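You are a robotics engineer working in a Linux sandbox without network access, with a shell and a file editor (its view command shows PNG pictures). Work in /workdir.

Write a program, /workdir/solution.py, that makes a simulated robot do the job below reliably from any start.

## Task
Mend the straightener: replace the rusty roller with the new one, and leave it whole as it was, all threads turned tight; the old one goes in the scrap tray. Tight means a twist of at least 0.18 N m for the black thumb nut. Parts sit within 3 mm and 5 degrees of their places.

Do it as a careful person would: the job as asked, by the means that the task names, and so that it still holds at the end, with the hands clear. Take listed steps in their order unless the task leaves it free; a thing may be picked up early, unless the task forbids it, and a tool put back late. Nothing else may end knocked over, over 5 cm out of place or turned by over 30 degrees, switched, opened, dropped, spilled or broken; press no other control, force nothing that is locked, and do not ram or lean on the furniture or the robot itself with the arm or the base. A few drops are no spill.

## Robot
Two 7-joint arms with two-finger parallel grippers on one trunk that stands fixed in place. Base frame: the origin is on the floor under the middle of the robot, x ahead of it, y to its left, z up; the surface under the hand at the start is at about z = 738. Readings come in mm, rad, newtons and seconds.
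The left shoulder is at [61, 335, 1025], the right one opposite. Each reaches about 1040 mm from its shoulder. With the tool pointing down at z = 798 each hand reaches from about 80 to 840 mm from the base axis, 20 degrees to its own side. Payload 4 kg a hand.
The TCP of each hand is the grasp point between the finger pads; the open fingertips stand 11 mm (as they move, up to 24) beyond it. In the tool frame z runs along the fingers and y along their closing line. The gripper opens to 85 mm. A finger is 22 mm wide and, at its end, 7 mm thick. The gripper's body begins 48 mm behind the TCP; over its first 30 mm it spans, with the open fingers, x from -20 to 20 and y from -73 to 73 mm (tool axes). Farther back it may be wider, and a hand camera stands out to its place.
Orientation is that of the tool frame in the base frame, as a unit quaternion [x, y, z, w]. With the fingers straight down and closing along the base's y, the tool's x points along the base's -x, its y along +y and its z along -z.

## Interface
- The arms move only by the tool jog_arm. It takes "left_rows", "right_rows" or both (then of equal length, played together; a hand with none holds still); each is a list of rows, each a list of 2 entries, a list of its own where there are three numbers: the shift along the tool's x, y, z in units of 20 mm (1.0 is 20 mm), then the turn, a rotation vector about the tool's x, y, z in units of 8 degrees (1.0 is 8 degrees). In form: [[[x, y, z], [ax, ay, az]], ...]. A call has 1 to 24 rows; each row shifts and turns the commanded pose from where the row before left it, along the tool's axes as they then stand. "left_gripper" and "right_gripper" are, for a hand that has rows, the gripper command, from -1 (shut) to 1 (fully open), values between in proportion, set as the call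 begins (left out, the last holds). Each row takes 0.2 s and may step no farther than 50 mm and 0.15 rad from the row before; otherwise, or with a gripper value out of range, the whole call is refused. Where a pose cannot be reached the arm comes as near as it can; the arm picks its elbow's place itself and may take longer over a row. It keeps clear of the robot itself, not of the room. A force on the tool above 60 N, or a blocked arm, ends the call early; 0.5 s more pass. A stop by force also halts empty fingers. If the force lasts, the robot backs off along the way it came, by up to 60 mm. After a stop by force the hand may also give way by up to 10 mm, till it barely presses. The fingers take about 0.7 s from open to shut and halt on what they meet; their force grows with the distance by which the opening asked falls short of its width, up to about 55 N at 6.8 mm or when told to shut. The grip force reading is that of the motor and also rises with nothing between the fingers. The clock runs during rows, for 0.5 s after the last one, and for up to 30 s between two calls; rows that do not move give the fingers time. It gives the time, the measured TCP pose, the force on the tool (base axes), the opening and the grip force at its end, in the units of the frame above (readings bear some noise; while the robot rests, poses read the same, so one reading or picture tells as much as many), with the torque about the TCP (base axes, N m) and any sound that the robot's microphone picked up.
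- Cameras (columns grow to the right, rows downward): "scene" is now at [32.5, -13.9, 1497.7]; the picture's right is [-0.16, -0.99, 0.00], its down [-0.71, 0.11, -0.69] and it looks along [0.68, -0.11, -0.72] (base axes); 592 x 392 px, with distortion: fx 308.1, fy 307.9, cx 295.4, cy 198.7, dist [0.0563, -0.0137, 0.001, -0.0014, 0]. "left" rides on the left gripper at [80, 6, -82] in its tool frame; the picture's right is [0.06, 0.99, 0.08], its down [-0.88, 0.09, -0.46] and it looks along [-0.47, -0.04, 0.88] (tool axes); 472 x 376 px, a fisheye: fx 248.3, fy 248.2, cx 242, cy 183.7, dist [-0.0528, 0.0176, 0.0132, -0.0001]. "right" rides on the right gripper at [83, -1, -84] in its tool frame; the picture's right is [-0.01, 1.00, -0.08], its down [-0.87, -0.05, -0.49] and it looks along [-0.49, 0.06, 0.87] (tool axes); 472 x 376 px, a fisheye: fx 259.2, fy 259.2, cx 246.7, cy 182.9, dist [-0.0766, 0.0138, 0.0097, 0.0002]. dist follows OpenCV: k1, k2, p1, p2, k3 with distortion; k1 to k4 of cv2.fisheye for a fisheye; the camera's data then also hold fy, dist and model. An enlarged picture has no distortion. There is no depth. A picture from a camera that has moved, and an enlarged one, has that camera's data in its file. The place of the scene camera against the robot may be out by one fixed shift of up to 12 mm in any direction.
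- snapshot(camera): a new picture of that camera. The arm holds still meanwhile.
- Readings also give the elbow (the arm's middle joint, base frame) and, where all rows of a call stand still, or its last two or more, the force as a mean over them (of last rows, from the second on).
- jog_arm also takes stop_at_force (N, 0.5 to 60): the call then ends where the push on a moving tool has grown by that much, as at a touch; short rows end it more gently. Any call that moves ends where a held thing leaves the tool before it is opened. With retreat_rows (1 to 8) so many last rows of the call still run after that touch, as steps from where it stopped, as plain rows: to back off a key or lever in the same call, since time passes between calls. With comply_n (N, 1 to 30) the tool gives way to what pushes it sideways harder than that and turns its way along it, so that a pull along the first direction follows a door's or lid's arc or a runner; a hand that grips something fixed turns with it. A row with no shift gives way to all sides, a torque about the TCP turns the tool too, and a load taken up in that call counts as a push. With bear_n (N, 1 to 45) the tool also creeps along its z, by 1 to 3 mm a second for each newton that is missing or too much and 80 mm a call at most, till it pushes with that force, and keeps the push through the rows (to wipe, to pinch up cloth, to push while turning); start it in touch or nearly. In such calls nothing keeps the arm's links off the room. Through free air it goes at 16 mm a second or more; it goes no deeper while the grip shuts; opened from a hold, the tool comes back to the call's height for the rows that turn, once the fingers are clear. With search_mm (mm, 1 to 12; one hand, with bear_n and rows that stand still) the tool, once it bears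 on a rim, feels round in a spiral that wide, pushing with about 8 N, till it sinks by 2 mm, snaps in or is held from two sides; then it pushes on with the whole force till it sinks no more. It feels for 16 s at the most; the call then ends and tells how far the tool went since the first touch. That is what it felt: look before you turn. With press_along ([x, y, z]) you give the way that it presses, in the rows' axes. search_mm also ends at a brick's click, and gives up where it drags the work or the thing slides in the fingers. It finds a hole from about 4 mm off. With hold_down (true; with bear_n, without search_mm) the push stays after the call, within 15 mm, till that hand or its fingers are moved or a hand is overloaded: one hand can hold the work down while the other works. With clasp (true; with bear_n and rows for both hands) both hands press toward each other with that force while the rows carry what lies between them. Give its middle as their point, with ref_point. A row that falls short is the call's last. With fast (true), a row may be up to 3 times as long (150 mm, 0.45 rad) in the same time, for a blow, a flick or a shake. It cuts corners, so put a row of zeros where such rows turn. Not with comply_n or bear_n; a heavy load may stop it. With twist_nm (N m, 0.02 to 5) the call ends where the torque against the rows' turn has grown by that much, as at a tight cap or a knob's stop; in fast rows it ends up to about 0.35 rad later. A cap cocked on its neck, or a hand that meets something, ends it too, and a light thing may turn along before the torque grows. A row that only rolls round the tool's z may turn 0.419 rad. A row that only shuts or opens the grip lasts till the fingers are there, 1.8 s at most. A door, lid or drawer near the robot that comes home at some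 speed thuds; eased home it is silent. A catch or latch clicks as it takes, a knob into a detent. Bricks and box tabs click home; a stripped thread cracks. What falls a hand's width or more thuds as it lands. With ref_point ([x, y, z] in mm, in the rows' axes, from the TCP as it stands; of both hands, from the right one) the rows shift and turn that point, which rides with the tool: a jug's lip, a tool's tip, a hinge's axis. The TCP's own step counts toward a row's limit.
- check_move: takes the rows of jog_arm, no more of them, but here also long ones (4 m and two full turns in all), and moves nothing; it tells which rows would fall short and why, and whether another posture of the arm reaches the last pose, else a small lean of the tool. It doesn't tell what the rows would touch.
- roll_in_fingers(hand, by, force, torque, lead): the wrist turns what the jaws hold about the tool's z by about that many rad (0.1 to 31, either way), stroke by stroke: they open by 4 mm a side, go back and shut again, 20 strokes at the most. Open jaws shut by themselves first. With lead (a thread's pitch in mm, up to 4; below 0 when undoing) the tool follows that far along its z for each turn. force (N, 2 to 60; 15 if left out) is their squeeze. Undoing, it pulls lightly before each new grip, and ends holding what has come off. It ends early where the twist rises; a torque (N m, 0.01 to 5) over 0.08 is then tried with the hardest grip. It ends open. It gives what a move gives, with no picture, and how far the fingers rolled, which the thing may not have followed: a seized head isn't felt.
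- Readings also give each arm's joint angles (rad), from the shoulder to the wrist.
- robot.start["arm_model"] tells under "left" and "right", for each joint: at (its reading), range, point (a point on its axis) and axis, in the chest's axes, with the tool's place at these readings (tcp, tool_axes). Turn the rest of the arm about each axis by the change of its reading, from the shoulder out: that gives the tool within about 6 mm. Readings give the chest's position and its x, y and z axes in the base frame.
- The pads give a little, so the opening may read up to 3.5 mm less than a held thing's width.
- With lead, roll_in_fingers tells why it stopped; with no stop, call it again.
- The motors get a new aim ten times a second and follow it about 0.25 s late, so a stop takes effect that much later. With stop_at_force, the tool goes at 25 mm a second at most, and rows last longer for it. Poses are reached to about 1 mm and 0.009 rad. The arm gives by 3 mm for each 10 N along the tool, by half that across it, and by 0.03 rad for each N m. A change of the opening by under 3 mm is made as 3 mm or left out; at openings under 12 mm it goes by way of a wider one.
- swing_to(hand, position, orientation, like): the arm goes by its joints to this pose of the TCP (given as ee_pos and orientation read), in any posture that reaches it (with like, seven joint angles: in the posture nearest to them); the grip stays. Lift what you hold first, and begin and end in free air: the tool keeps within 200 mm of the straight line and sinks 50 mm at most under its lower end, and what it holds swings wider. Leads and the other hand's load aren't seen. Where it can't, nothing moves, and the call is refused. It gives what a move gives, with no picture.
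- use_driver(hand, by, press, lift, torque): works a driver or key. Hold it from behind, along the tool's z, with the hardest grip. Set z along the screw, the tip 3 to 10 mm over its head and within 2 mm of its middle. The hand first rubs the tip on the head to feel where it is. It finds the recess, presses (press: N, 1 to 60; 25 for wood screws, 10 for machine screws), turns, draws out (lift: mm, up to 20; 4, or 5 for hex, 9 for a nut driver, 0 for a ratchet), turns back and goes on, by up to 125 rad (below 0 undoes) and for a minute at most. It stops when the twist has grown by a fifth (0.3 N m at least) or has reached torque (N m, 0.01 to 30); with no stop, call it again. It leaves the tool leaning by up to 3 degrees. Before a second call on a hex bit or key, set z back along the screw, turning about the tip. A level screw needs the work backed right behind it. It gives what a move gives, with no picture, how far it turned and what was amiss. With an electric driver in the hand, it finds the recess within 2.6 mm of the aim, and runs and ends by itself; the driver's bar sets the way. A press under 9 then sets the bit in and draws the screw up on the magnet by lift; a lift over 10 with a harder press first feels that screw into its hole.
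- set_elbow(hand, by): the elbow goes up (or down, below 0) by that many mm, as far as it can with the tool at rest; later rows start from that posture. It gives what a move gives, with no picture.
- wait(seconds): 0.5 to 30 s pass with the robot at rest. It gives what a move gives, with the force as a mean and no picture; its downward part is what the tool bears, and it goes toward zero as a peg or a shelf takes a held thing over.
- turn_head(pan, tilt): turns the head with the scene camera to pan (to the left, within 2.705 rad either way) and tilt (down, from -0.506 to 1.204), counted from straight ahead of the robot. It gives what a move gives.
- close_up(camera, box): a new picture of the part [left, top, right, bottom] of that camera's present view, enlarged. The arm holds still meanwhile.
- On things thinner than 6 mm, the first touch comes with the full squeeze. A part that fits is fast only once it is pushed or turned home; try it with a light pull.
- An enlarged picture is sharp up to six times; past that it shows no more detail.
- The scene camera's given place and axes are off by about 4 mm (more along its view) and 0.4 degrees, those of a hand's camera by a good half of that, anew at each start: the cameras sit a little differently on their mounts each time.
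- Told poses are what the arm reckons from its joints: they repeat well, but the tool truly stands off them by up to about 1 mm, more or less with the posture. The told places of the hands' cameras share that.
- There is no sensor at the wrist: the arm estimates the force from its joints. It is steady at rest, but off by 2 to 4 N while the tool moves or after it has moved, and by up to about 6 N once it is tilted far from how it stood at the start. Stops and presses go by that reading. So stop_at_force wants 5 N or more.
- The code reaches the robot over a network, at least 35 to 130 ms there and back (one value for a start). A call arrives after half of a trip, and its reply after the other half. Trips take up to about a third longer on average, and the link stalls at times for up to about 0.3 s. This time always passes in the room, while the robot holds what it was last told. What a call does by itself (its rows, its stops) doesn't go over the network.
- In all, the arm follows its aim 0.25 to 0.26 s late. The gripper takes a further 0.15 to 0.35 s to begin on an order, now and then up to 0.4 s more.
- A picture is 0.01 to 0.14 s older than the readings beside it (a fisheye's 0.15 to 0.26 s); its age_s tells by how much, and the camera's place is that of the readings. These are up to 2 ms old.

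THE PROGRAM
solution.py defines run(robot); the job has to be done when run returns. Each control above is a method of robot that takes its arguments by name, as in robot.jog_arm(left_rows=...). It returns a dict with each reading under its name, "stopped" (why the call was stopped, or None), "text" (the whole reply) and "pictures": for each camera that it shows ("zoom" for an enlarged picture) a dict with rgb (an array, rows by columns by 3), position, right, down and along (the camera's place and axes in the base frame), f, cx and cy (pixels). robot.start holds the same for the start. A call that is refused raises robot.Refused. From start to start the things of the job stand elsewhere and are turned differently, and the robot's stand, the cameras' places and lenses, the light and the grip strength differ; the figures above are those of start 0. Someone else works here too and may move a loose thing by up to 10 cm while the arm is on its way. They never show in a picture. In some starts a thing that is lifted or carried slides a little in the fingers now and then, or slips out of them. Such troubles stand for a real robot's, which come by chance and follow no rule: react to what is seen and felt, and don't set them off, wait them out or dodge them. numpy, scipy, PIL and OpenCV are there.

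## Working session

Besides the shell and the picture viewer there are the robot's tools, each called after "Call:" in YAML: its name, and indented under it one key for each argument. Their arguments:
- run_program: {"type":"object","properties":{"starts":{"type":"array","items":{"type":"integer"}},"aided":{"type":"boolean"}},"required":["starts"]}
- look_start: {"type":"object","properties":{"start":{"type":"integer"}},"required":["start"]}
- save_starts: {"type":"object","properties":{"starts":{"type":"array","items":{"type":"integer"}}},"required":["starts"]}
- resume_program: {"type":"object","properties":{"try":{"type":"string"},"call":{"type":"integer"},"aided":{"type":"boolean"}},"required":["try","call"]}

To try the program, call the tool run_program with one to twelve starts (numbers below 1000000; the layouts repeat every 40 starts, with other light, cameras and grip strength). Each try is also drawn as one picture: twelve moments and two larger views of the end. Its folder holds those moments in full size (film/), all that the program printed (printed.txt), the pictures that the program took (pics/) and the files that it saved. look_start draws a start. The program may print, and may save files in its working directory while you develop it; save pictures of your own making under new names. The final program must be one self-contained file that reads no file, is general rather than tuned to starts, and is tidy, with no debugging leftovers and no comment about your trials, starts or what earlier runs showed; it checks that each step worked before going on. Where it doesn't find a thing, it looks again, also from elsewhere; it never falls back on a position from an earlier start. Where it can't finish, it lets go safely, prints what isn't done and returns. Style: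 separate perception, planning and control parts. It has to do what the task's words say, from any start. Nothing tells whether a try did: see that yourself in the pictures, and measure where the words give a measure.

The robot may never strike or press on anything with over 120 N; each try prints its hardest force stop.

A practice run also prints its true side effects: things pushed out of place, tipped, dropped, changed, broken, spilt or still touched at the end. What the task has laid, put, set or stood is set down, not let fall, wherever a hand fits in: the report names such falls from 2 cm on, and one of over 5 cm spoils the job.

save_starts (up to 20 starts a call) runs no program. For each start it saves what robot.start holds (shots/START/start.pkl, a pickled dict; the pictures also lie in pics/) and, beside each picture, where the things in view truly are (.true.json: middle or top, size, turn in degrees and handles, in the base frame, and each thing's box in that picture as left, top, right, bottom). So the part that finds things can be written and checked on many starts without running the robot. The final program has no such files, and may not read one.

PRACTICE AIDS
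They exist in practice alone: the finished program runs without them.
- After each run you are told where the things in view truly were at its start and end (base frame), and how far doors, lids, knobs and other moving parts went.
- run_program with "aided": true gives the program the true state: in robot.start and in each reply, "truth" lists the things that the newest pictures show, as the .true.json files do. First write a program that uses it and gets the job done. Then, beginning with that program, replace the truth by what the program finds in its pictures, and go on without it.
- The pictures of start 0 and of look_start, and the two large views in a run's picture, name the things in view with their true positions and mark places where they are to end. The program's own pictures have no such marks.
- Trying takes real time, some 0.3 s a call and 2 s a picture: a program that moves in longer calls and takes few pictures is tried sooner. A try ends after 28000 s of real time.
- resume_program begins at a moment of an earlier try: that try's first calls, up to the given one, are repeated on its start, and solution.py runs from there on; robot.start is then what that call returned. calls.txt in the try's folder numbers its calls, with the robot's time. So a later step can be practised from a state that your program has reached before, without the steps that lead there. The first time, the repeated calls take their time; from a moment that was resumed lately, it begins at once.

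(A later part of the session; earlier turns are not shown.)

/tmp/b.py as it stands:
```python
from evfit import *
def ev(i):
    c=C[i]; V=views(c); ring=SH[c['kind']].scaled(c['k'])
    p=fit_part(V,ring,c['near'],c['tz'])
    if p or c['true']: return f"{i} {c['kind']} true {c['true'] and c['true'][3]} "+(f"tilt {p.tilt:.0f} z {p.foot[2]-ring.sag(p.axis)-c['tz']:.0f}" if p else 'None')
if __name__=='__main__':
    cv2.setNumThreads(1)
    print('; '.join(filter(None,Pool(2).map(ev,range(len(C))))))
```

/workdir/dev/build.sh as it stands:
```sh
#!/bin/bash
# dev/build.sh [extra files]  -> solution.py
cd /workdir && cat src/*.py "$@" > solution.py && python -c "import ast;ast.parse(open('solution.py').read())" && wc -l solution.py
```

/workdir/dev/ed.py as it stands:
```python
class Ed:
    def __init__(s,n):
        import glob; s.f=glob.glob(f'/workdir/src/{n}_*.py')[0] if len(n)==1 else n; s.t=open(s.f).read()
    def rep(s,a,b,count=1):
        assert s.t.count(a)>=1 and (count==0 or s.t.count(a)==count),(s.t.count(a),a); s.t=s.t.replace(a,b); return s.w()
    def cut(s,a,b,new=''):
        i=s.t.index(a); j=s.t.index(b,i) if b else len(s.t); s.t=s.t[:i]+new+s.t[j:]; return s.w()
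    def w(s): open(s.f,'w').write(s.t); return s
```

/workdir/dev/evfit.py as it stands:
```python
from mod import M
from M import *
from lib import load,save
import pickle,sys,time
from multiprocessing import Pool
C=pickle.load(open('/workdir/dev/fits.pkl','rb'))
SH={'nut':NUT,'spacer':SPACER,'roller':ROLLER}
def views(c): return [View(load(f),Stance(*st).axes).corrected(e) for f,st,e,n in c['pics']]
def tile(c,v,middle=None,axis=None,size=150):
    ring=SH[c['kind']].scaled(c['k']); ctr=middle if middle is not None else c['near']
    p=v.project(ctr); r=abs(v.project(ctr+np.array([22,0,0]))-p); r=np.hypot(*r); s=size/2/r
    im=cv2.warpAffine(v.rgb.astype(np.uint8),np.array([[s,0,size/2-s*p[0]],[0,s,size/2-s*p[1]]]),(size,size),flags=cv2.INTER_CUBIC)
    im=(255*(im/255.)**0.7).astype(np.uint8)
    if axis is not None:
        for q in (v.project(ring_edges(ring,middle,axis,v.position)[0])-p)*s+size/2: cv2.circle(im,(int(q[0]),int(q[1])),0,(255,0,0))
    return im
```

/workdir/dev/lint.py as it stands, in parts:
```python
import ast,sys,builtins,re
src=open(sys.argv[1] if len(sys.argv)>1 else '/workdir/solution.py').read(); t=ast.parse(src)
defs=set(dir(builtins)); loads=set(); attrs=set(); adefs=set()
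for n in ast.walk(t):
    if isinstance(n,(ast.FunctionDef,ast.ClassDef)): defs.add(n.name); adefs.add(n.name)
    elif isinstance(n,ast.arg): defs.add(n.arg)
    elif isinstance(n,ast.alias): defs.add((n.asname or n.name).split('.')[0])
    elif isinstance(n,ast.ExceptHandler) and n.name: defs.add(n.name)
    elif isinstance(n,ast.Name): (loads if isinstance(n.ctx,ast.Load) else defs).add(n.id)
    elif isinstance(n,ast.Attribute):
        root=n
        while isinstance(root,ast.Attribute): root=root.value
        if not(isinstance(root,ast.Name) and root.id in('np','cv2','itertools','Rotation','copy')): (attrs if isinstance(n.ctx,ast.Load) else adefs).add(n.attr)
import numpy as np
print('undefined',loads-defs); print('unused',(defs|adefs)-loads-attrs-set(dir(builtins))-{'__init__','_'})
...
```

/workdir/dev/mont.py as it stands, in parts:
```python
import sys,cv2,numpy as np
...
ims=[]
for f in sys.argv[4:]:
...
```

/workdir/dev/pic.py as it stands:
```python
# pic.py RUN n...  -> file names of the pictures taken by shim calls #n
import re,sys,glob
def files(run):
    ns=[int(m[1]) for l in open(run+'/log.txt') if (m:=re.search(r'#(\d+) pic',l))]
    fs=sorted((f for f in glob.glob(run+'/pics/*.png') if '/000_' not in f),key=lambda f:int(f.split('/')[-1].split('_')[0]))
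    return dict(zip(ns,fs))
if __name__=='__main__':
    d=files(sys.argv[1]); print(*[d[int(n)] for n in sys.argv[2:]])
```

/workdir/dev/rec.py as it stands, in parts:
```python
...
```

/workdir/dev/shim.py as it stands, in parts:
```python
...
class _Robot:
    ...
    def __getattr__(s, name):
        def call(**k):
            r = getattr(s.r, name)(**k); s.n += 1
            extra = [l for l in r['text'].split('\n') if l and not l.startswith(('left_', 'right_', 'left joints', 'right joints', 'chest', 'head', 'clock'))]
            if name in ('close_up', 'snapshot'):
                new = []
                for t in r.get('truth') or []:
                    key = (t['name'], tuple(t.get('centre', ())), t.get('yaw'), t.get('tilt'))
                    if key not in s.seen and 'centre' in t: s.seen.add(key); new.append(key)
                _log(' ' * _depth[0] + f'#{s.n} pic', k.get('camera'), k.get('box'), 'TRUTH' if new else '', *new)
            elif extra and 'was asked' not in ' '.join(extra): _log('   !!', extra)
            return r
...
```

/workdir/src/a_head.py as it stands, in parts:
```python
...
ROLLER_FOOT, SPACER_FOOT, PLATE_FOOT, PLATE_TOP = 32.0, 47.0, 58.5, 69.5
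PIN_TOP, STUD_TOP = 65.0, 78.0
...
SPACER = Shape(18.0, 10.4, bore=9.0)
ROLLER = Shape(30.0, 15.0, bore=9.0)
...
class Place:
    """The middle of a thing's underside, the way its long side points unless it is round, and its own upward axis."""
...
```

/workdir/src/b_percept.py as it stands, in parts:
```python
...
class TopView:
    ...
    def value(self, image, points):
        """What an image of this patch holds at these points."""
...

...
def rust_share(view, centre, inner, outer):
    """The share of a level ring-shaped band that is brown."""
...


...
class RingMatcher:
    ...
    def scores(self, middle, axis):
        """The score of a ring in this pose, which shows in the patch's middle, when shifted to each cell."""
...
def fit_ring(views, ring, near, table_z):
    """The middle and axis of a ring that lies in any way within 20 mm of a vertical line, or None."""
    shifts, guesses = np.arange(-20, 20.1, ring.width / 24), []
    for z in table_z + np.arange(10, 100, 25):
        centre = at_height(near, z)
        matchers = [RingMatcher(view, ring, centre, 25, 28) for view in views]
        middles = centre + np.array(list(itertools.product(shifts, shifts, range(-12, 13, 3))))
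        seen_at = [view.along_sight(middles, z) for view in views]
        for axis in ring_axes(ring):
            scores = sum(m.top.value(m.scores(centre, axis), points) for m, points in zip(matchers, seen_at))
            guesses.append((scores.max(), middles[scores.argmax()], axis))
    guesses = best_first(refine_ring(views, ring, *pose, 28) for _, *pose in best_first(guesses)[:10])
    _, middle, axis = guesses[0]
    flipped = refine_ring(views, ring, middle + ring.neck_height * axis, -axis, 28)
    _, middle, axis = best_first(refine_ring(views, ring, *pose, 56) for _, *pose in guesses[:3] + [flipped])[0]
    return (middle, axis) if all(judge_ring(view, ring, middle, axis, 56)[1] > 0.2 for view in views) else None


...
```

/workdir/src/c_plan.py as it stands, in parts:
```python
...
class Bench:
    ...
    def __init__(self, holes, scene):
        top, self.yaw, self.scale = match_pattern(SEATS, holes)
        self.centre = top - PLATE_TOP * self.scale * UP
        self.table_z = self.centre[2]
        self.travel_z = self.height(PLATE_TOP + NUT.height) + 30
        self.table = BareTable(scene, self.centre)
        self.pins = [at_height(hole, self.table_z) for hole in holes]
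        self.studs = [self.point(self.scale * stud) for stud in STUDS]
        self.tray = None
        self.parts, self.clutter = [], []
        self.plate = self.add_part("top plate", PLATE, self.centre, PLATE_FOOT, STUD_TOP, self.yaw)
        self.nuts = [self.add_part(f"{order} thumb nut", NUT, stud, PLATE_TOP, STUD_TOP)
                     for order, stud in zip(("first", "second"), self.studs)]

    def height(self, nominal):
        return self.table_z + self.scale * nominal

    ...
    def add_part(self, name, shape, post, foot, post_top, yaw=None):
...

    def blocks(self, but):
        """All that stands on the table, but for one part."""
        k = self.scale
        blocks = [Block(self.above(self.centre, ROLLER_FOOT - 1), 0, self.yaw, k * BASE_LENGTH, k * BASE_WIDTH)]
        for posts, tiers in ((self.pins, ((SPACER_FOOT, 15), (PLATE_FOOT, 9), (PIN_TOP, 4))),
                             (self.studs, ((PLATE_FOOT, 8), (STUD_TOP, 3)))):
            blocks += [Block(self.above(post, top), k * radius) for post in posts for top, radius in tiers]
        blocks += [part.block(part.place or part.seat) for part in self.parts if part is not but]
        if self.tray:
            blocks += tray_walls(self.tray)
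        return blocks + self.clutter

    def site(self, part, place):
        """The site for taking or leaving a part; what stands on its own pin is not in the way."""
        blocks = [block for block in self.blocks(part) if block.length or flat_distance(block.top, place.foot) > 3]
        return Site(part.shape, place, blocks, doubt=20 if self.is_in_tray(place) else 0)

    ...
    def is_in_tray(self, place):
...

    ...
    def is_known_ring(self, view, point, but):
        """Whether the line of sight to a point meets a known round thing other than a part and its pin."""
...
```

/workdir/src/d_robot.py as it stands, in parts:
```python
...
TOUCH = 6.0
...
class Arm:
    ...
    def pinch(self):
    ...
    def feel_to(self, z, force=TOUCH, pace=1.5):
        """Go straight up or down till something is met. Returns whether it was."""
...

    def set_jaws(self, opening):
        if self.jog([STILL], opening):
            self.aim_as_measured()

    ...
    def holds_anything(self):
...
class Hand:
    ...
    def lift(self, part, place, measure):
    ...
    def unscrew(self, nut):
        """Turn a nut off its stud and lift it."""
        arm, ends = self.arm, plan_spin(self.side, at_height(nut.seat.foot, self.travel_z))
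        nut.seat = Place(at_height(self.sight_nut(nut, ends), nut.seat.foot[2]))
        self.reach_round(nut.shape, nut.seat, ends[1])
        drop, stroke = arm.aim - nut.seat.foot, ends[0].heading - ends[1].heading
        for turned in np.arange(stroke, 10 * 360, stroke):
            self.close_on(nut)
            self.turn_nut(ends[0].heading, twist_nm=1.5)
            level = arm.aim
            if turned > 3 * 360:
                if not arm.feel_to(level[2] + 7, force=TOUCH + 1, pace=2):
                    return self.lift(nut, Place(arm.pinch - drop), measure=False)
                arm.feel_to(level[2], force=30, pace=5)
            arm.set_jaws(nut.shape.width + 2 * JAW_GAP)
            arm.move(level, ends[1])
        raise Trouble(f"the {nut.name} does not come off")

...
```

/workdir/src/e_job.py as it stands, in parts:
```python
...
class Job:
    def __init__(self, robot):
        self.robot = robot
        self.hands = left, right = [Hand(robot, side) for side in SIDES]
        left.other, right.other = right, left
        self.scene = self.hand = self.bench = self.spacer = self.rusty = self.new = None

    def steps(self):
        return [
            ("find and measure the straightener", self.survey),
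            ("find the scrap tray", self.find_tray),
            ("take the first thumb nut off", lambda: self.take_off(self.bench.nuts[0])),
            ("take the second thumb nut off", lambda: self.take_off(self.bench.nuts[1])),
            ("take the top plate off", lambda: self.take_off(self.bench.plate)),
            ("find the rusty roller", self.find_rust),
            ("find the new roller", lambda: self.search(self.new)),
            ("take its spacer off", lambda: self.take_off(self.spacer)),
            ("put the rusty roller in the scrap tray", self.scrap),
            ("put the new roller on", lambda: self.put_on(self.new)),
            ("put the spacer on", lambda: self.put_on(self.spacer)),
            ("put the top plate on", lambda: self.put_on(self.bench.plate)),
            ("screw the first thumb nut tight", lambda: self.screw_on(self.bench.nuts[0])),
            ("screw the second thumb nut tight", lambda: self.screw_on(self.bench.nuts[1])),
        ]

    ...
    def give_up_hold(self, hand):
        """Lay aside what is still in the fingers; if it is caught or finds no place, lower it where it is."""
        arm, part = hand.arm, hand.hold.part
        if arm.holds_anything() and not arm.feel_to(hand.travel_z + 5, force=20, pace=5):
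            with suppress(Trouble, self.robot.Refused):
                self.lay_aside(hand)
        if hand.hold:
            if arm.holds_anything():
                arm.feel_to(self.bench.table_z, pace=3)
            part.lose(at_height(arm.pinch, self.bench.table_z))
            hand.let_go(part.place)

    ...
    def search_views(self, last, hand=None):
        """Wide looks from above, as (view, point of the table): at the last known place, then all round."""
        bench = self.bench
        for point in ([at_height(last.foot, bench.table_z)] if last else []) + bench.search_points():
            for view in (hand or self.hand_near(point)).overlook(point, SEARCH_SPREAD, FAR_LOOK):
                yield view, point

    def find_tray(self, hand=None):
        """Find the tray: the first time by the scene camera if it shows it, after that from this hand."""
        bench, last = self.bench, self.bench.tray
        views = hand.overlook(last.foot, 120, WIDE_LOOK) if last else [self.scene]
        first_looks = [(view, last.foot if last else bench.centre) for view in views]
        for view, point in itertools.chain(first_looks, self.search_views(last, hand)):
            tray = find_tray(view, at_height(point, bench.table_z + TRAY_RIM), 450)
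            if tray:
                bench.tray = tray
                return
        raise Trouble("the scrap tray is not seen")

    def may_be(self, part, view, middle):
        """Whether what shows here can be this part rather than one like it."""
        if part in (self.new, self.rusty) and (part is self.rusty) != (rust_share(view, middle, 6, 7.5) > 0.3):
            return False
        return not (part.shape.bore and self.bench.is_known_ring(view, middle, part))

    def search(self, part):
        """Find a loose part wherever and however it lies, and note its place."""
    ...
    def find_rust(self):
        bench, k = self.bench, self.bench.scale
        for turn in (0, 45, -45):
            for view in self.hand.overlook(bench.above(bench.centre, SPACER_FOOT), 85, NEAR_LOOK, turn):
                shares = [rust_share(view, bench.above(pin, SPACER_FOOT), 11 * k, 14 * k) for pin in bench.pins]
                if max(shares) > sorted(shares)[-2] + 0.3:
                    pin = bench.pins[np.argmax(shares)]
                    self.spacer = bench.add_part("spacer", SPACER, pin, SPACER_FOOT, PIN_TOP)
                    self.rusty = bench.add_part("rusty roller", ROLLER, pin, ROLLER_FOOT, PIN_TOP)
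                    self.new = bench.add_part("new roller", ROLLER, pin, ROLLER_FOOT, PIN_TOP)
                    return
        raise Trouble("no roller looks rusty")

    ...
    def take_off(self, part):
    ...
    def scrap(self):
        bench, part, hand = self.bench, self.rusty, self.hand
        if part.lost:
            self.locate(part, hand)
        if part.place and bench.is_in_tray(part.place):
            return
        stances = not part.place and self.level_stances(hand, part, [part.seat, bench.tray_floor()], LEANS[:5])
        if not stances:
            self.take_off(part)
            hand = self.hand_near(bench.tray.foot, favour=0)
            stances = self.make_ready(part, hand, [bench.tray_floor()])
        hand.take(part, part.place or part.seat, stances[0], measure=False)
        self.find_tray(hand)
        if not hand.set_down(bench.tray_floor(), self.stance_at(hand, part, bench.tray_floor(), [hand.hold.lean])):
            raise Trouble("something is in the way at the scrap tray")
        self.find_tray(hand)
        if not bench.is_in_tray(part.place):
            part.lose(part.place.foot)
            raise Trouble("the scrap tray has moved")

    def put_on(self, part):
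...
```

```bash
cd /workdir && dev/py dev/rec.py runs/021_start23 | head -24; grep -n "fit_ring\|pic " runs/021_start23/log.txt | sed -n 12,40p | cut -c1-170
```

```text
== runs/021_start23
While trying to take the first thumb nut off: stopped in row 6 (right hand): the held thing left the tool; the commanded pose is now the measured one
  #131 fit 1 None ['0.64', '-0.0'] true ((615.0, -61.0, 745.0), -42.0, 90)
  #137 fit 2 None ['0.28', '0.02'] true ((615.0, -61.0, 745.0), -42.0, 90)
  #143 fit 3 None ['0.59', '-0.0'] true ((615.0, -61.0, 745.0), -42.0, 90)
  #149 fit 4 None ['0.65', '0.04'] true ((615.0, -61.0, 745.0), -42.0, 90)
While trying to take the first thumb nut off: the first thumb nut is not seen
  #342 fit 1 None ['0.68', '0.00'] true ((615.0, -61.0, 745.0), -42.0, 90)
  #348 fit 2 None ['0.10'] true ((615.0, -61.0, 745.0), -42.0, 90)
  #354 fit 3 None ['0.57', '-0.0'] true ((615.0, -61.0, 745.0), -42.0, 90)
  #360 fit 4 None ['0.67', '0.01'] true ((615.0, -61.0, 745.0), -42.0, 90)
While trying to take the first thumb nut off: the first thumb nut is not seen
  #553 fit 1 None ['0.68', '-0.0'] true ((615.0, -61.0, 745.0), -42.0, 90)
  #559 fit 2 None ['0.07'] true ((615.0, -61.0, 745.0), -42.0, 90)
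  #565 fit 3 None ['0.59', '0.00'] true ((615.0, -61.0, 745.0), -42.0, 90)
  #571 fit 4 None ['0.66', '0.03'] true ((615.0, -61.0, 745.0), -42.0, 90)
  #592 fit 7 P([ 692.06 -238.91  805.69],None) ['0.40', '0.46'] true ((615.0, -61.0, 745.0), -42.0, 90)
While trying to take the first thumb nut off: the first thumb nut is not seen
  #747 fit 1 None ['0.65', '0.02'] true ((615.0, -61.0, 745.0), -42.0, 90)
  #753 fit 2 None ['0.17'] true ((615.0, -61.0, 745.0), -42.0, 90)
  #759 fit 3 None ['0.59', '-0.0'] true ((615.0, -61.0, 745.0), -42.0, 90)
  #765 fit 4 None ['0.66', '0.01'] true ((615.0, -61.0, 745.0), -42.0, 90)
  #879 fit 20 P([ 831.62 -452.07  778.49],None,tilt 86 to -1) ['0.24', '0.21'] true ((615.0, -61.0, 745.0), -42.0, 90)
While trying to take the first thumb nut off: the first thumb nut is not seen
166:      = fit_ring [view,view] nut [618.23, -94.52, 741.33] 731.76 -> None (3.7s)
169:     #134 pic right [256, 111, 334, 190] 
171:     #137 pic right [159, 105, 238, 183] 
174:      = fit_ring [view,view] nut [702.54, -26.78, 741.33] 731.76 -> None (4.3s)
177:     #140 pic right [255, 112, 334, 191] 
179:     #143 pic right [158, 104, 237, 182] 
182:      = fit_ring [view,view] nut [618.39, -55.45, 741.33] 731.76 -> None (4.0s)
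185:     #146 pic right [255, 112, 334, 190] 
187:     #149 pic right [159, 104, 238, 183] 
190:      = fit_ring [view,view] nut [623.36, -79.23, 805.14] 731.76 -> None (4.2s)
193:     #152 pic right [153, 50, 341, 238] 
197:     #155 pic right [255, 113, 334, 192] 
199:     #158 pic right [160, 105, 239, 183] 
202:      = fit_ring [view,view] nut [856.79, -359.84, 741.33] 731.76 -> None (4.4s)
205:     #161 pic right [256, 111, 335, 189] 
207:     #164 pic right [159, 102, 238, 181] 
209:      = fit_ring [view,view] nut [657.66, -259.47, 741.33] 731.76 -> None (4.0s)
212:     #167 pic right [254, 111, 333, 190] 
214:     #170 pic right [160, 103, 238, 182] 
216:      = fit_ring [view,view] nut [857.81, -188.06, 775.17] 731.76 -> None (4.2s)
219:     #173 pic right [153, 45, 340, 232] 
223:     #176 pic right [153, 57, 340, 243] 
227:     #179 pic right [255, 111, 333, 190] 
229:     #182 pic right [160, 102, 239, 181] 
232:      = fit_ring [view,view] nut [618.15, -94.38, 741.33] 731.76 -> None (4.1s)
235:     #185 pic right [255, 111, 334, 190] 
237:     #188 pic right [159, 103, 237, 181] 
239:      = fit_ring [view,view] nut [702.52, -26.62, 741.33] 731.76 -> None (4.5s)
242:     #191 pic right [256, 111, 334, 190] 
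```

```bash
cd /workdir && grep -n -B12 -A3 "^While" runs/021_start22/log.txt | head -44 | cut -c1-220; echo; grep -n -B22 -A2 "^While" runs/021_start25/log.txt | cut -c1-200
```

```text
99-   #83 199s mv [675.5   9.8 833. ] S(-46,3) e [-0.6 -0.8  0.7] [-0.1  0.  -0.2] F [-0.7 -0.8  0. ] Tz -0.06 w 33.5  [ 0.6  1.2  0.2  0.5 -0.1  1.5 -1.3]
100-   #84 200s jaws 0 w 24.6 38.7 F [ 3.5  1.8 -0.4] Tz -0.06 -0.04 
101-   #85 205s mv [675.3   9.6 833.6] S(104,3) e [1.4 1.3 0.7] [-0.3  0.1  0.1] F [ 4.   3.1 -1.1] Tz -0.08 w 24.6  
102-   #86 206s mv [675.3   9.6 840.6] S(104,3) e [ 1.4  1.3 -6.3] [-0.3  0.1  0.1] F [ 1.1  1.  -1. ] Tz -0.06 w 24.6 4 (right hand): the force on the tool changed by as much as  
103-   #87 207s mv [675.3   9.6 833.6] S(104,3) e [1.4 1.3 0.7] [-0.3  0.3  0.1] F [ 4.9  3.8 -1. ] Tz -0.08 w 24.6  
104-   #88 208s jaws 34 w 33.5 0.1 F [-2.  -0.1 -0.8] Tz -0.08 -0.08 
105-   #89 213s mv [675.3   9.6 833.6] S(-46,3) e [-0.6  0.   0.1] [ 0.3 -0.  -0.2] F [-0.5 -0.8 -0.9] Tz 0.0 w 33.5  [ 0.6  1.1  0.2  0.5 -0.1  1.4 -1.3]
106-   #90 214s jaws 0 w 24.6 38.9 F [ 5.   2.2 -0.5] Tz 0.0 -0.19 
107-   #91 219s mv [675.1   9.6 834. ] S(104,3) e [1.9 1.  0.3] [-0.2  0.2  0.4] F [4.8 3.9 0. ] Tz -0.13 w 24.6  
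108-   #92 220s mv [675.1   9.6 841. ] S(104,3) e [ 1.9  1.1 -6.7] [-0.   0.1 -0.2] F [ 4.   3.7 -5.9] Tz -0.16 w 24.6  
109-   > lift right first thumb nut P([677.08  10.65 821.53],None)
110-    #93 221s mv [675.1   9.6 849.4] S(104,3) e [  1.9   1.  -15. ] [-0.1  0.  -0. ] F [  9.    6.2 -11.6] Tz -0.22 w 24.6  
111:While trying to take the first thumb nut off: the right hand did not get to its goal
112- > clear_hands 
113-  > give_up_hold right
114-   #94 222s jaws 0 w 24.6 38.7 F [  9.    6.3 -11.6] Tz -0.22 -0.22 
115-   !! ['stops so far: 1', 'stopped in row 8 (right hand): the arm was blocked; the commanded pose is now the measured one']
116-   #95 225s mv [677.1  10.5 870.5] S(104,3) e [  0.    0.  -35.8] [1.2 0.  0.1] F [ 1.7  1.2 -0.8] Tz -0.24 w 25.0 8 (right hand): the arm was blocked; the commanded pose is n 
117:While trying to take the first thumb nut off: stopped in row 8 (right hand): the arm was blocked; the commanded pose is now the measured one
118- > clear_hands 
119-  > give_up_hold right
120-   !! ['stops so far: 1']
--
1059-   = level_stances  -> [S(23,0)] (0.0s)
1060-  = make_ready  -> [S(23,0)] (0.1s)
1061-  > take right second thumb nut P([ 461.32 -163.02  746.9 ],None) S(23,0)
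1062-   !! ['stops so far: 1']
1063-   #470 947s mv [ 461.3 -163.   865.5] S(23,0) e [ 0.9 -0.7 -0.2] [ 0.  -0.2 -0.3] F [-0.6 -0.2 -0.1] Tz -0.23 w 33.5  
1064-   > reach_round right nut P([ 461.32 -163.02  746.9 ],None) S(23,0)
1065-   !! ['stops so far: 1']
1066-    #471 948s mv [ 461.3 -163.   789.1] S(23,0) e [-0.1 -0.6  0.6] [ 0.  -0.1 -0.4] F [-0.8 -0.6  0.5] Tz -0.03 w 33.5  [ 0.1  0.7 -0.5  1.9  0.5  0.7 -0.4]
1067-   !! ['stops so far: 1']
1068-    #472 950s mv [ 461.3 -163.   759.1] S(23,0) e [ 0.4 -0.8 -0.2] [ 0.  -0.1 -0.4] F [ 0.1 -0.5  0.3] Tz 0.04 w 33.5  
1069-   !! ['stops so far: 1']
1070-   #473 951s jaws 0 w 0.0 31.2 F [-0.1 -0.5  0.3] Tz 0.04 0.04 
1071:While trying to screw the second thumb nut tight: the second thumb nut is not in the fingers
1072- > clear_hands 
1073-   !! ['stops so far: 1']
1074-  #474 952s jaws 9 w 10.1 0.1 F [-0.1 -0.5  0.5] Tz 0.04 0.04 

267-     #178 368s jaws 28 w 27.7 0.0 F [ 0.1 -0.8 -0.5] Tz 0.0 0.0 
268-     #179 369s mv [456.8 -32.7 854.2] S(37,0) e [-0.5 -0.3  0.7] [ 0.1  0.  -0.2] F [ 0.1  0.1 -0.5] Tz -0.13 w 27.7  [ 0.2  0.7 -0.7  1.6  0.5  1.  -0.4]
269-   = set_down  -> True (0.0s)
270-= attempt  -> True (0.3s)
271-> attempt put the rusty roller in the scrap tray 
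272- > scrap 
273-  > level_stances right rusty roller [P([653.65 -40.3  765.9 ],None),P([600.98 170.6  736.29],None)] [0,3,6,9,12]
274-  = level_stances  -> [S(71,9),S(43,9)] (0.5s)
275-  > take right rusty roller P([653.65 -40.3  765.9 ],None) S(71,9)
276-   #180 372s mv [653.6 -40.3 854.2] S(71,9) e [-0.2  0.6 -0.1] [ 0.4 -0.  -0.1] F [-1.8 -0.8  0.5] Tz -0.05 w 40.3  
277-   > reach_round right roller P([653.65 -40.3  765.9 ],None) S(71,9)
278-    #181 373s mv [653.6 -40.3 807.3] S(71,9) e [-0.2 -0.6 -0.4] [ 0.1 -0.1  0.1] F [-1.   0.2  1.2] Tz -0.13 w 40.3  [ 0.1  1.1 -0.8  1.1  0.7  1.1  0.5]
279-    #182 375s mv [653.6 -40.3 777.3] S(71,9) e [ 0.2 -0.4 -0.6] [ 0.1 -0.1  0.1] F [-0.4 -0.8  0.1] Tz -0.07 w 40.3  
280-   #183 376s jaws 0 w 31.4 63.3 F [-0.3 -0.7  0.3] Tz -0.07 -0.11 
281-   > lift right rusty roller P([653.88 -40.74 765.9 ],None) False
282-    #184 379s mv [653.6 -40.3 816. ] S(71,9) e [ 0.2 -0.6 -0.2] [ 0.1 -0.1  0. ] F [-0.7 -0.3 -1. ] Tz -0.09 w 31.4  
283-    #185 380s mv [653.6 -40.3 854.2] S(71,9) e [0.  0.2 0.5] [0.1 0.1 0.1] F [-1.1 -1.   0.3] Tz -0.1 w 31.4  [ 0.1  1.  -0.9  1.   0.7  1.2  0.5]
284-  > find_tray right
285-   #186 382s mv [565.4 137.6 957.1] S(43,10) e [ 0.4 -1.5 -1.5] [-0.3 -0.1  0.1] F [ 0.2 -0.7 -1.6] Tz 0.0 w 31.4  
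286-   #188 pic right [147, 75, 315, 244] TRUTH ('rusty roller', (565.0, 138.0, 953.0), -128.0, 1)
287-   = find_tray view [600.98, 170.6, 761.29] 450 -> P([610.39 170.6  761.29],116.57) (0.1s)
288-  > level_stances right rusty roller [P([610.39 170.6  736.29],None)] [9.00]
289:While trying to put the rusty roller in the scrap tray: the fingers find no room for the rusty roller
290- > clear_hands 
291-  > give_up_hold right
```

```bash
cd /workdir && sed -n 118,175p runs/021_start22/log.txt | grep -v "stops so far" | cut -c1-190; for r in runs/021*; do echo -n "$r: "; awk '/> unscrew/{f=1} /> lift/{f=0} f' $r/log.txt | grep "changed by" | sed 's/.* w [0-9.]* //' | cut -c1-2 | tr -d '\n'; echo; done; dev/py dev/mont.py f1 3 330 $(dev/py dev/pic.py runs/021_start23 125 140 143)
```

```text
 > clear_hands 
  > give_up_hold right
   #96 225s jaws 0 w 25.0 38.6 F [ 1.2  0.3 -1.1] Tz -0.24 -0.24 
   #97 228s mv [677.1  10.6 870.5] S(104,3) e [ -0.1   0.1 -35.5] [ 0.5 -0.2  0. ] F [ 2.1  0.4 -0.6] Tz -0.22 w 24.6 8 (right hand): the force on the tool changed by as much as  
   #98 228s jaws 0 w 24.6 39.0 F [ 3.9  1.1 -0.2] Tz -0.22 -0.14 
   #99 230s mv [677.1  10.6 746.9] S(104,3) e [-0.1  0.1 88.1] [0.4 0.3 0. ] F [ 0.3 -0.2 -0.3] Tz -0.09 w 24.6 4 (right hand): the force on the tool changed by as much as  
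   > let_go right P([677.03  10.63 746.9 ],None)
    #100 231s jaws 34 w 33.5 0.1 F [ 0.6 -0.4 -0.8] Tz -0.09 -0.14 
    #101 232s mv [677.1  10.6 865.5] S(104,3) e [-1.  -0.6 -0.2] [0.4 0.3 0. ] F [-0.5 -0.5 -1.5] Tz -0.13 w 33.5  [ 0.4  1.2 -0.3  0.4  0.2  1.6  1.3]
  #102 236s mv [ 275. -360. 1045.] S(0,0) e [-0.3 -0.7  0.8] [-0.1  0.   0. ] F [ 0.3 -0.9 -1.2] Tz -0.23 w 33.5  
 > take_off first thumb nut
  > make_ready first thumb nut right
   > locate first thumb nut right
    > inspect right nut P([676.91  10.82 817.3 ],None) 3
     #103 240s mv [643.6  -7.6 929.5] S(29,0) e [ 0.2 -0.6  1.4] [ 0.2 -0.2 -0. ] F [-0.1 -0.5 -0.7] Tz -0.01 w 33.5  
     #105 pic right [205, 96, 283, 175] TRUTH ('black thumb nut', (677.0, 11.0, 832.0), 58.0, 0)
      = find_rings view nut [676.91, 10.82, 835.53] 5 -> [[675.74, 9.95, 835.53]] (0.0s)
     = find_part view nut [676.91, 10.82, 817.3] 5 -> [P([675.74   9.95 817.3 ],None)] (0.0s)
    = inspect  -> P([675.74   9.95 817.3 ],None) (0.0s)
  > unscrew right first thumb nut
   = plan_spin right [676.91, 10.82, 865.53] -> [S(104,3),S(-46,3)] (0.0s)
   > sight_nut right first thumb nut [S(104,3),S(-46,3)]
    #106 244s mv [676.9  10.8 865.5] S(104,3) e [-0.9  0.6  0.1] [-0.1  0.  -0.1] F [ 0.4 -0.3 -0.1] Tz -0.14 w 33.5  
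    #108 pic right [212, 179, 291, 257] 
    = find_rings view nut [676.91, 10.82, 835.53] 8 -> [[677.64, 7.63, 835.53]] (0.0s)
    #109 250s mv [676.9  10.8 865.5] S(-46,3) e [-0.4 -0.2 -0.6] [-0.  -0.1 -0.3] F [ 0.6 -1.5  0.4] Tz -0.14 w 33.5  
    #111 pic right [210, 178, 289, 257] 
    = find_rings view nut [676.91, 10.82, 835.53] 8 -> [[674.79, 13.15, 835.53]] (0.0s)
    = crossing_of_sights [[view,[677.64, 7.63, 835.53]],[view,[674.79, 13.15, 835.53]]] -> [676.92, 10.79, 841.08] (0.0s)
   = sight_nut  -> [676.92, 10.79, 841.08] (0.1s)
   > reach_round right nut P([676.92  10.79 817.3 ],None) S(-46,3)
    #112 252s mv [676.9  10.8 860.1] S(-46,3) e [-0.4 -0.6 -0.2] [-0.  -0.1 -0.4] F [-0.7 -0.4  1. ] Tz -0.01 w 33.5  [ 0.5  1.2  0.1  0.4 -0.   1.5 -1.3]
    #113 255s mv [676.9  10.8 830.1] S(-46,3) e [-0.4  0.7  0.3] [-0.1 -0.2  0.1] F [-0.1 -1.1 -0.1] Tz -0.07 w 33.5  
   #114 256s jaws 0 w 24.6 38.5 F [ 0.1 -0.8 -0.3] Tz -0.07 -0.07 
   #115 261s mv [676.9  10.8 830.5] S(104,3) e [ 0.5 -0.6  0.4] [-0.1 -0.2 -0.3] F [ 1.  -2.6  0.4] Tz -0.02 w 24.6  
   #116 262s jaws 34 w 34.3 0.1 F [ 0.1 -0.9 -0.7] Tz -0.02 -0.06 
   #117 267s mv [676.9  10.8 830.5] S(-46,3) e [-0.8  0.4  0.1] [ 0.1  0.1 -0. ] F [-0.6  0.1 -0.6] Tz -0.31 w 34.3  [ 0.6  1.2  0.1  0.5 -0.   1.5 -1.3]
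   #118 268s jaws 0 w 24.6 39.4 F [ 1.   0.8 -0.9] Tz -0.31 -0.15 
   #119 272s mv [676.7  10.9 831. ] S(104,3) e [ 0.5 -0.6  0.1] [-0.1 -0.2 -0.1] F [ 1.1 -2.6  2.5] Tz -0.11 w 24.6  
runs/021_start17: 4 4 4 4 4 4 4 4 4 4 4 4 4 4 4 4 
runs/021_start18: 4 4 3 
runs/021_start19: 4 4 3 4 4 4 4 
runs/021_start20: 3 4 4 4 4 4 4 4 
runs/021_start21: 3 4 4 4 4 4 4 4 4 4 4 4 
runs/021_start22: 4 4 4 4 4 4 4 4 4 4 4 
runs/021_start23: 4 4 4 4 4 4 4 
runs/021_start24: 4 2 4 4 3 4 4 4 4 4 4 4 4 3 
runs/021_start25: 4 4 4 4 4 4 4 4 
runs/021_start26: 4 4 4 4 4 4 4 4 4 4 4 
runs/021_start27: 4 4 4 4 4 4 4 4 4 
runs/021_start28: 4 4 4 4 4 3 4 4 4 
```

View /workdir/pics/f1.png

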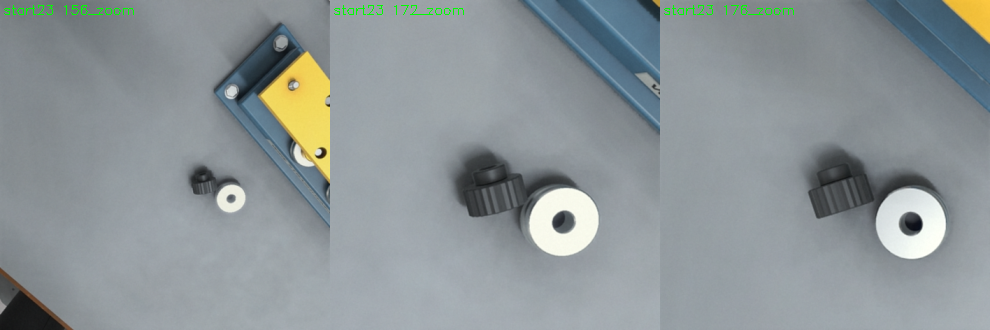

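```bash
cd /workdir && dev/py - <<'E'
from ed import Ed
b=Ed('b')
b.rep("scores = sum(m.top.value(m.scores(centre, axis), points) for m, points in zip(matchers, seen_at))","scores = np.min([m.top.value(m.scores(centre, axis), points) for m, points in zip(matchers, seen_at)], 0)")
c=Ed('c')
c.rep("        self.tray = None\n","        self.tray, self.tray_doubt = None, 20.0\n")
c.rep("doubt=20 if self.is_in_tray(place) else 0)","self.tray_doubt if self.is_in_tray(place) else 0.0)")
c.rep('''                     for order, stud in zip(("first", "second"), self.studs)]
''','''                     for order, stud in zip(("first", "second"), self.studs)]
        self.new = self.add_part("new roller", ROLLER, self.pins[0], ROLLER_FOOT, PIN_TOP)
        self.rusty = self.spacer = None
''')
c.rep('''    def blocks(self, but):''','''    def note_rust(self, pin):
        self.spacer = self.add_part("spacer", SPACER, pin, SPACER_FOOT, PIN_TOP)
        self.rusty = self.add_part("rusty roller", ROLLER, pin, ROLLER_FOOT, PIN_TOP)
        self.new.seat = self.rusty.seat

    def blocks(self, but):''')
d=Ed('d')
d.rep('''    def set_jaws(self, opening):''','''    def comes_up(self):
        """Try with a light pull whether what the fingers hold is loose. If it isn't, ease off again."""
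        level, start = self.aim[2], self.pinch[2]
        self.feel_to(level + 6.5, force=TOUCH + 1, pace=2)
        if self.pinch[2] > start + 4:
            return True
        self.feel_to(level, force=30, pace=5)
        return False

    def set_jaws(self, opening):''')
d.rep('''            if turned > 3 * 360:
                if not arm.feel_to(level[2] + 7, force=TOUCH + 1, pace=2):
                    return self.lift(nut, Place(arm.pinch - drop), measure=False)
                arm.feel_to(level[2], force=30, pace=5)
''','''            if turned > 3 * 360 and arm.comes_up():
                return self.lift(nut, Place(arm.pinch - drop), measure=False)
''')
e=Ed('e')
e.rep("self.scene = self.hand = self.bench = self.spacer = self.rusty = self.new = None","self.scene = self.hand = self.bench = None")
e.rep('''            ("find the new roller", lambda: self.search(self.new)),
''','')
e.rep('''            ("take the first thumb nut off"''','''            ("find the new roller", lambda: self.search(self.bench.new)),
            ("take the first thumb nut off"''')
e.cut("                    pin = bench.pins[np.argmax(shares)]","                    return\n","                    bench.note_rust(bench.pins[np.argmax(shares)])\n")
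e.rep("self.take_off(self.spacer)","self.take_off(self.bench.spacer)").rep("self.put_on(self.new)","self.put_on(self.bench.new)").rep("self.put_on(self.spacer)","self.put_on(self.bench.spacer)")
e.rep('''        if part in (self.new, self.rusty) and (part is self.rusty) != (rust_share(view, middle, 6, 7.5) > 0.3):
            return False
        return not (part.shape.bore and self.bench.is_known_ring(view, middle, part))''','''        bench = self.bench
        if part in (bench.new, bench.rusty) and (part is bench.rusty) != (rust_share(view, middle, 6, 7.5) > 0.3):
            return False
        return not (part.shape.bore and bench.is_known_ring(view, middle, part))''')
e.rep("self.bench, self.rusty, self.hand","self.bench, self.bench.rusty, self.hand")
e.rep("                bench.tray = tray\n","                bench.tray, bench.tray_doubt = tray, 20.0 if view is self.scene else 0.0\n")
e.rep("if arm.holds_anything() and not arm.feel_to(hand.travel_z + 5, force=20, pace=5):","if arm.holds_anything() and arm.comes_up() and not arm.feel_to(hand.travel_z + 10, force=20, pace=5):")
Ed('c').rep("self.tray, self.tray_doubt = None, 20.0","self.tray = self.tray_doubt = None")
E
grep -n "self\.new\|self\.rusty\|self\.spacer" src/e_job.py
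head -400 runs/021_start23/log.txt > /tmp/l && cp runs/021_start23/log.txt /tmp/log23 && mv /tmp/l runs/021_start23/log.txt
dev/py dev/mkfit.py runs/019* runs/020* runs/021* > /tmp/fits.txt; head -1 /tmp/fits.txt; sed -i 's/range(len(C))/[i for i,c in enumerate(C) if c["true"] or i>124]/' /tmp/b.py; time OMP_NUM_THREADS=1 dev/py /tmp/b.py
```

```text
192:        spot = self.bench.free_place(part, part.seat.foot, SIDES if part is self.rusty else [hand.side])
172 156 45
0 nut true 0 tilt 0 z 0; 1 nut true 0 tilt 0 z 0; 2 nut true 0 tilt 0 z 0; 3 nut true 180 tilt 180 z 0; 10 nut true 180 None; 14 nut true 0 None; 29 nut true 0 tilt 0 z 0; 30 nut true 0 tilt 0 z 0; 32 nut true 0 tilt 0 z 0; 33 nut true 0 tilt 0 z 0; 34 nut true 180 tilt 180 z 0; 35 nut true 47 tilt 47 z 0; 36 nut true 0 tilt 0 z 0; 37 nut true 0 tilt 0 z 0; 38 nut true 180 tilt 180 z 0; 39 nut true 47 tilt 47 z 0; 40 nut true 0 tilt 0 z 0; 41 nut true 90 tilt 90 z 0; 42 nut true 0 tilt 0 z 0; 43 nut true 0 tilt 0 z 0; 45 roller true 0 tilt 0 z 0; 46 spacer true 180 tilt 0 z 0; 47 nut true 0 tilt 0 z 0; 49 roller true 0 tilt 0 z 0; 50 spacer true 180 tilt 0 z 0; 59 nut true 90 tilt 90 z 0; 61 nut true 47 tilt 46 z 0; 62 nut true 0 tilt 0 z 0; 63 nut true 47 tilt 49 z 0; 66 nut true 90 tilt 92 z 0; 71 nut true 90 tilt 92 z 0; 82 nut true 90 tilt 91 z 0; 85 nut true 0 tilt 0 z 0; 90 nut true 90 tilt 90 z 0; 94 nut true 90 tilt 90 z 0; 105 nut true 90 tilt 89 z 0; 110 nut true 90 tilt 91 z 0; 115 nut true 90 tilt 90 z 0; 130 nut true 0 tilt 0 z 0; 132 nut true 33 tilt 31 z 0; 133 nut true 0 tilt 0 z 0; 136 nut true 90 tilt 89 z 0; 137 nut true 90 None; 142 nut true 90 None; 143 nut true 90 tilt 90 z 0; 154 nut true None tilt 101 z 0
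real	2m27.367s
user	4m39.490s
sys	0m0.187s
```

```bash
cd /workdir && sed -i 's/part is self.rusty else/part is self.bench.rusty else/' src/e_job.py && sed -i "s/elif extra and 'was asked' not in/elif extra and not extra[-1].startswith('stops so far') and 'was asked' not in/" dev/shim.py && dev/build.sh dev/shim.py && python dev/lint.py | head -2
```

```text
1658 solution.py
undefined set()
unused {'__getattr__', 'pickle'}
```

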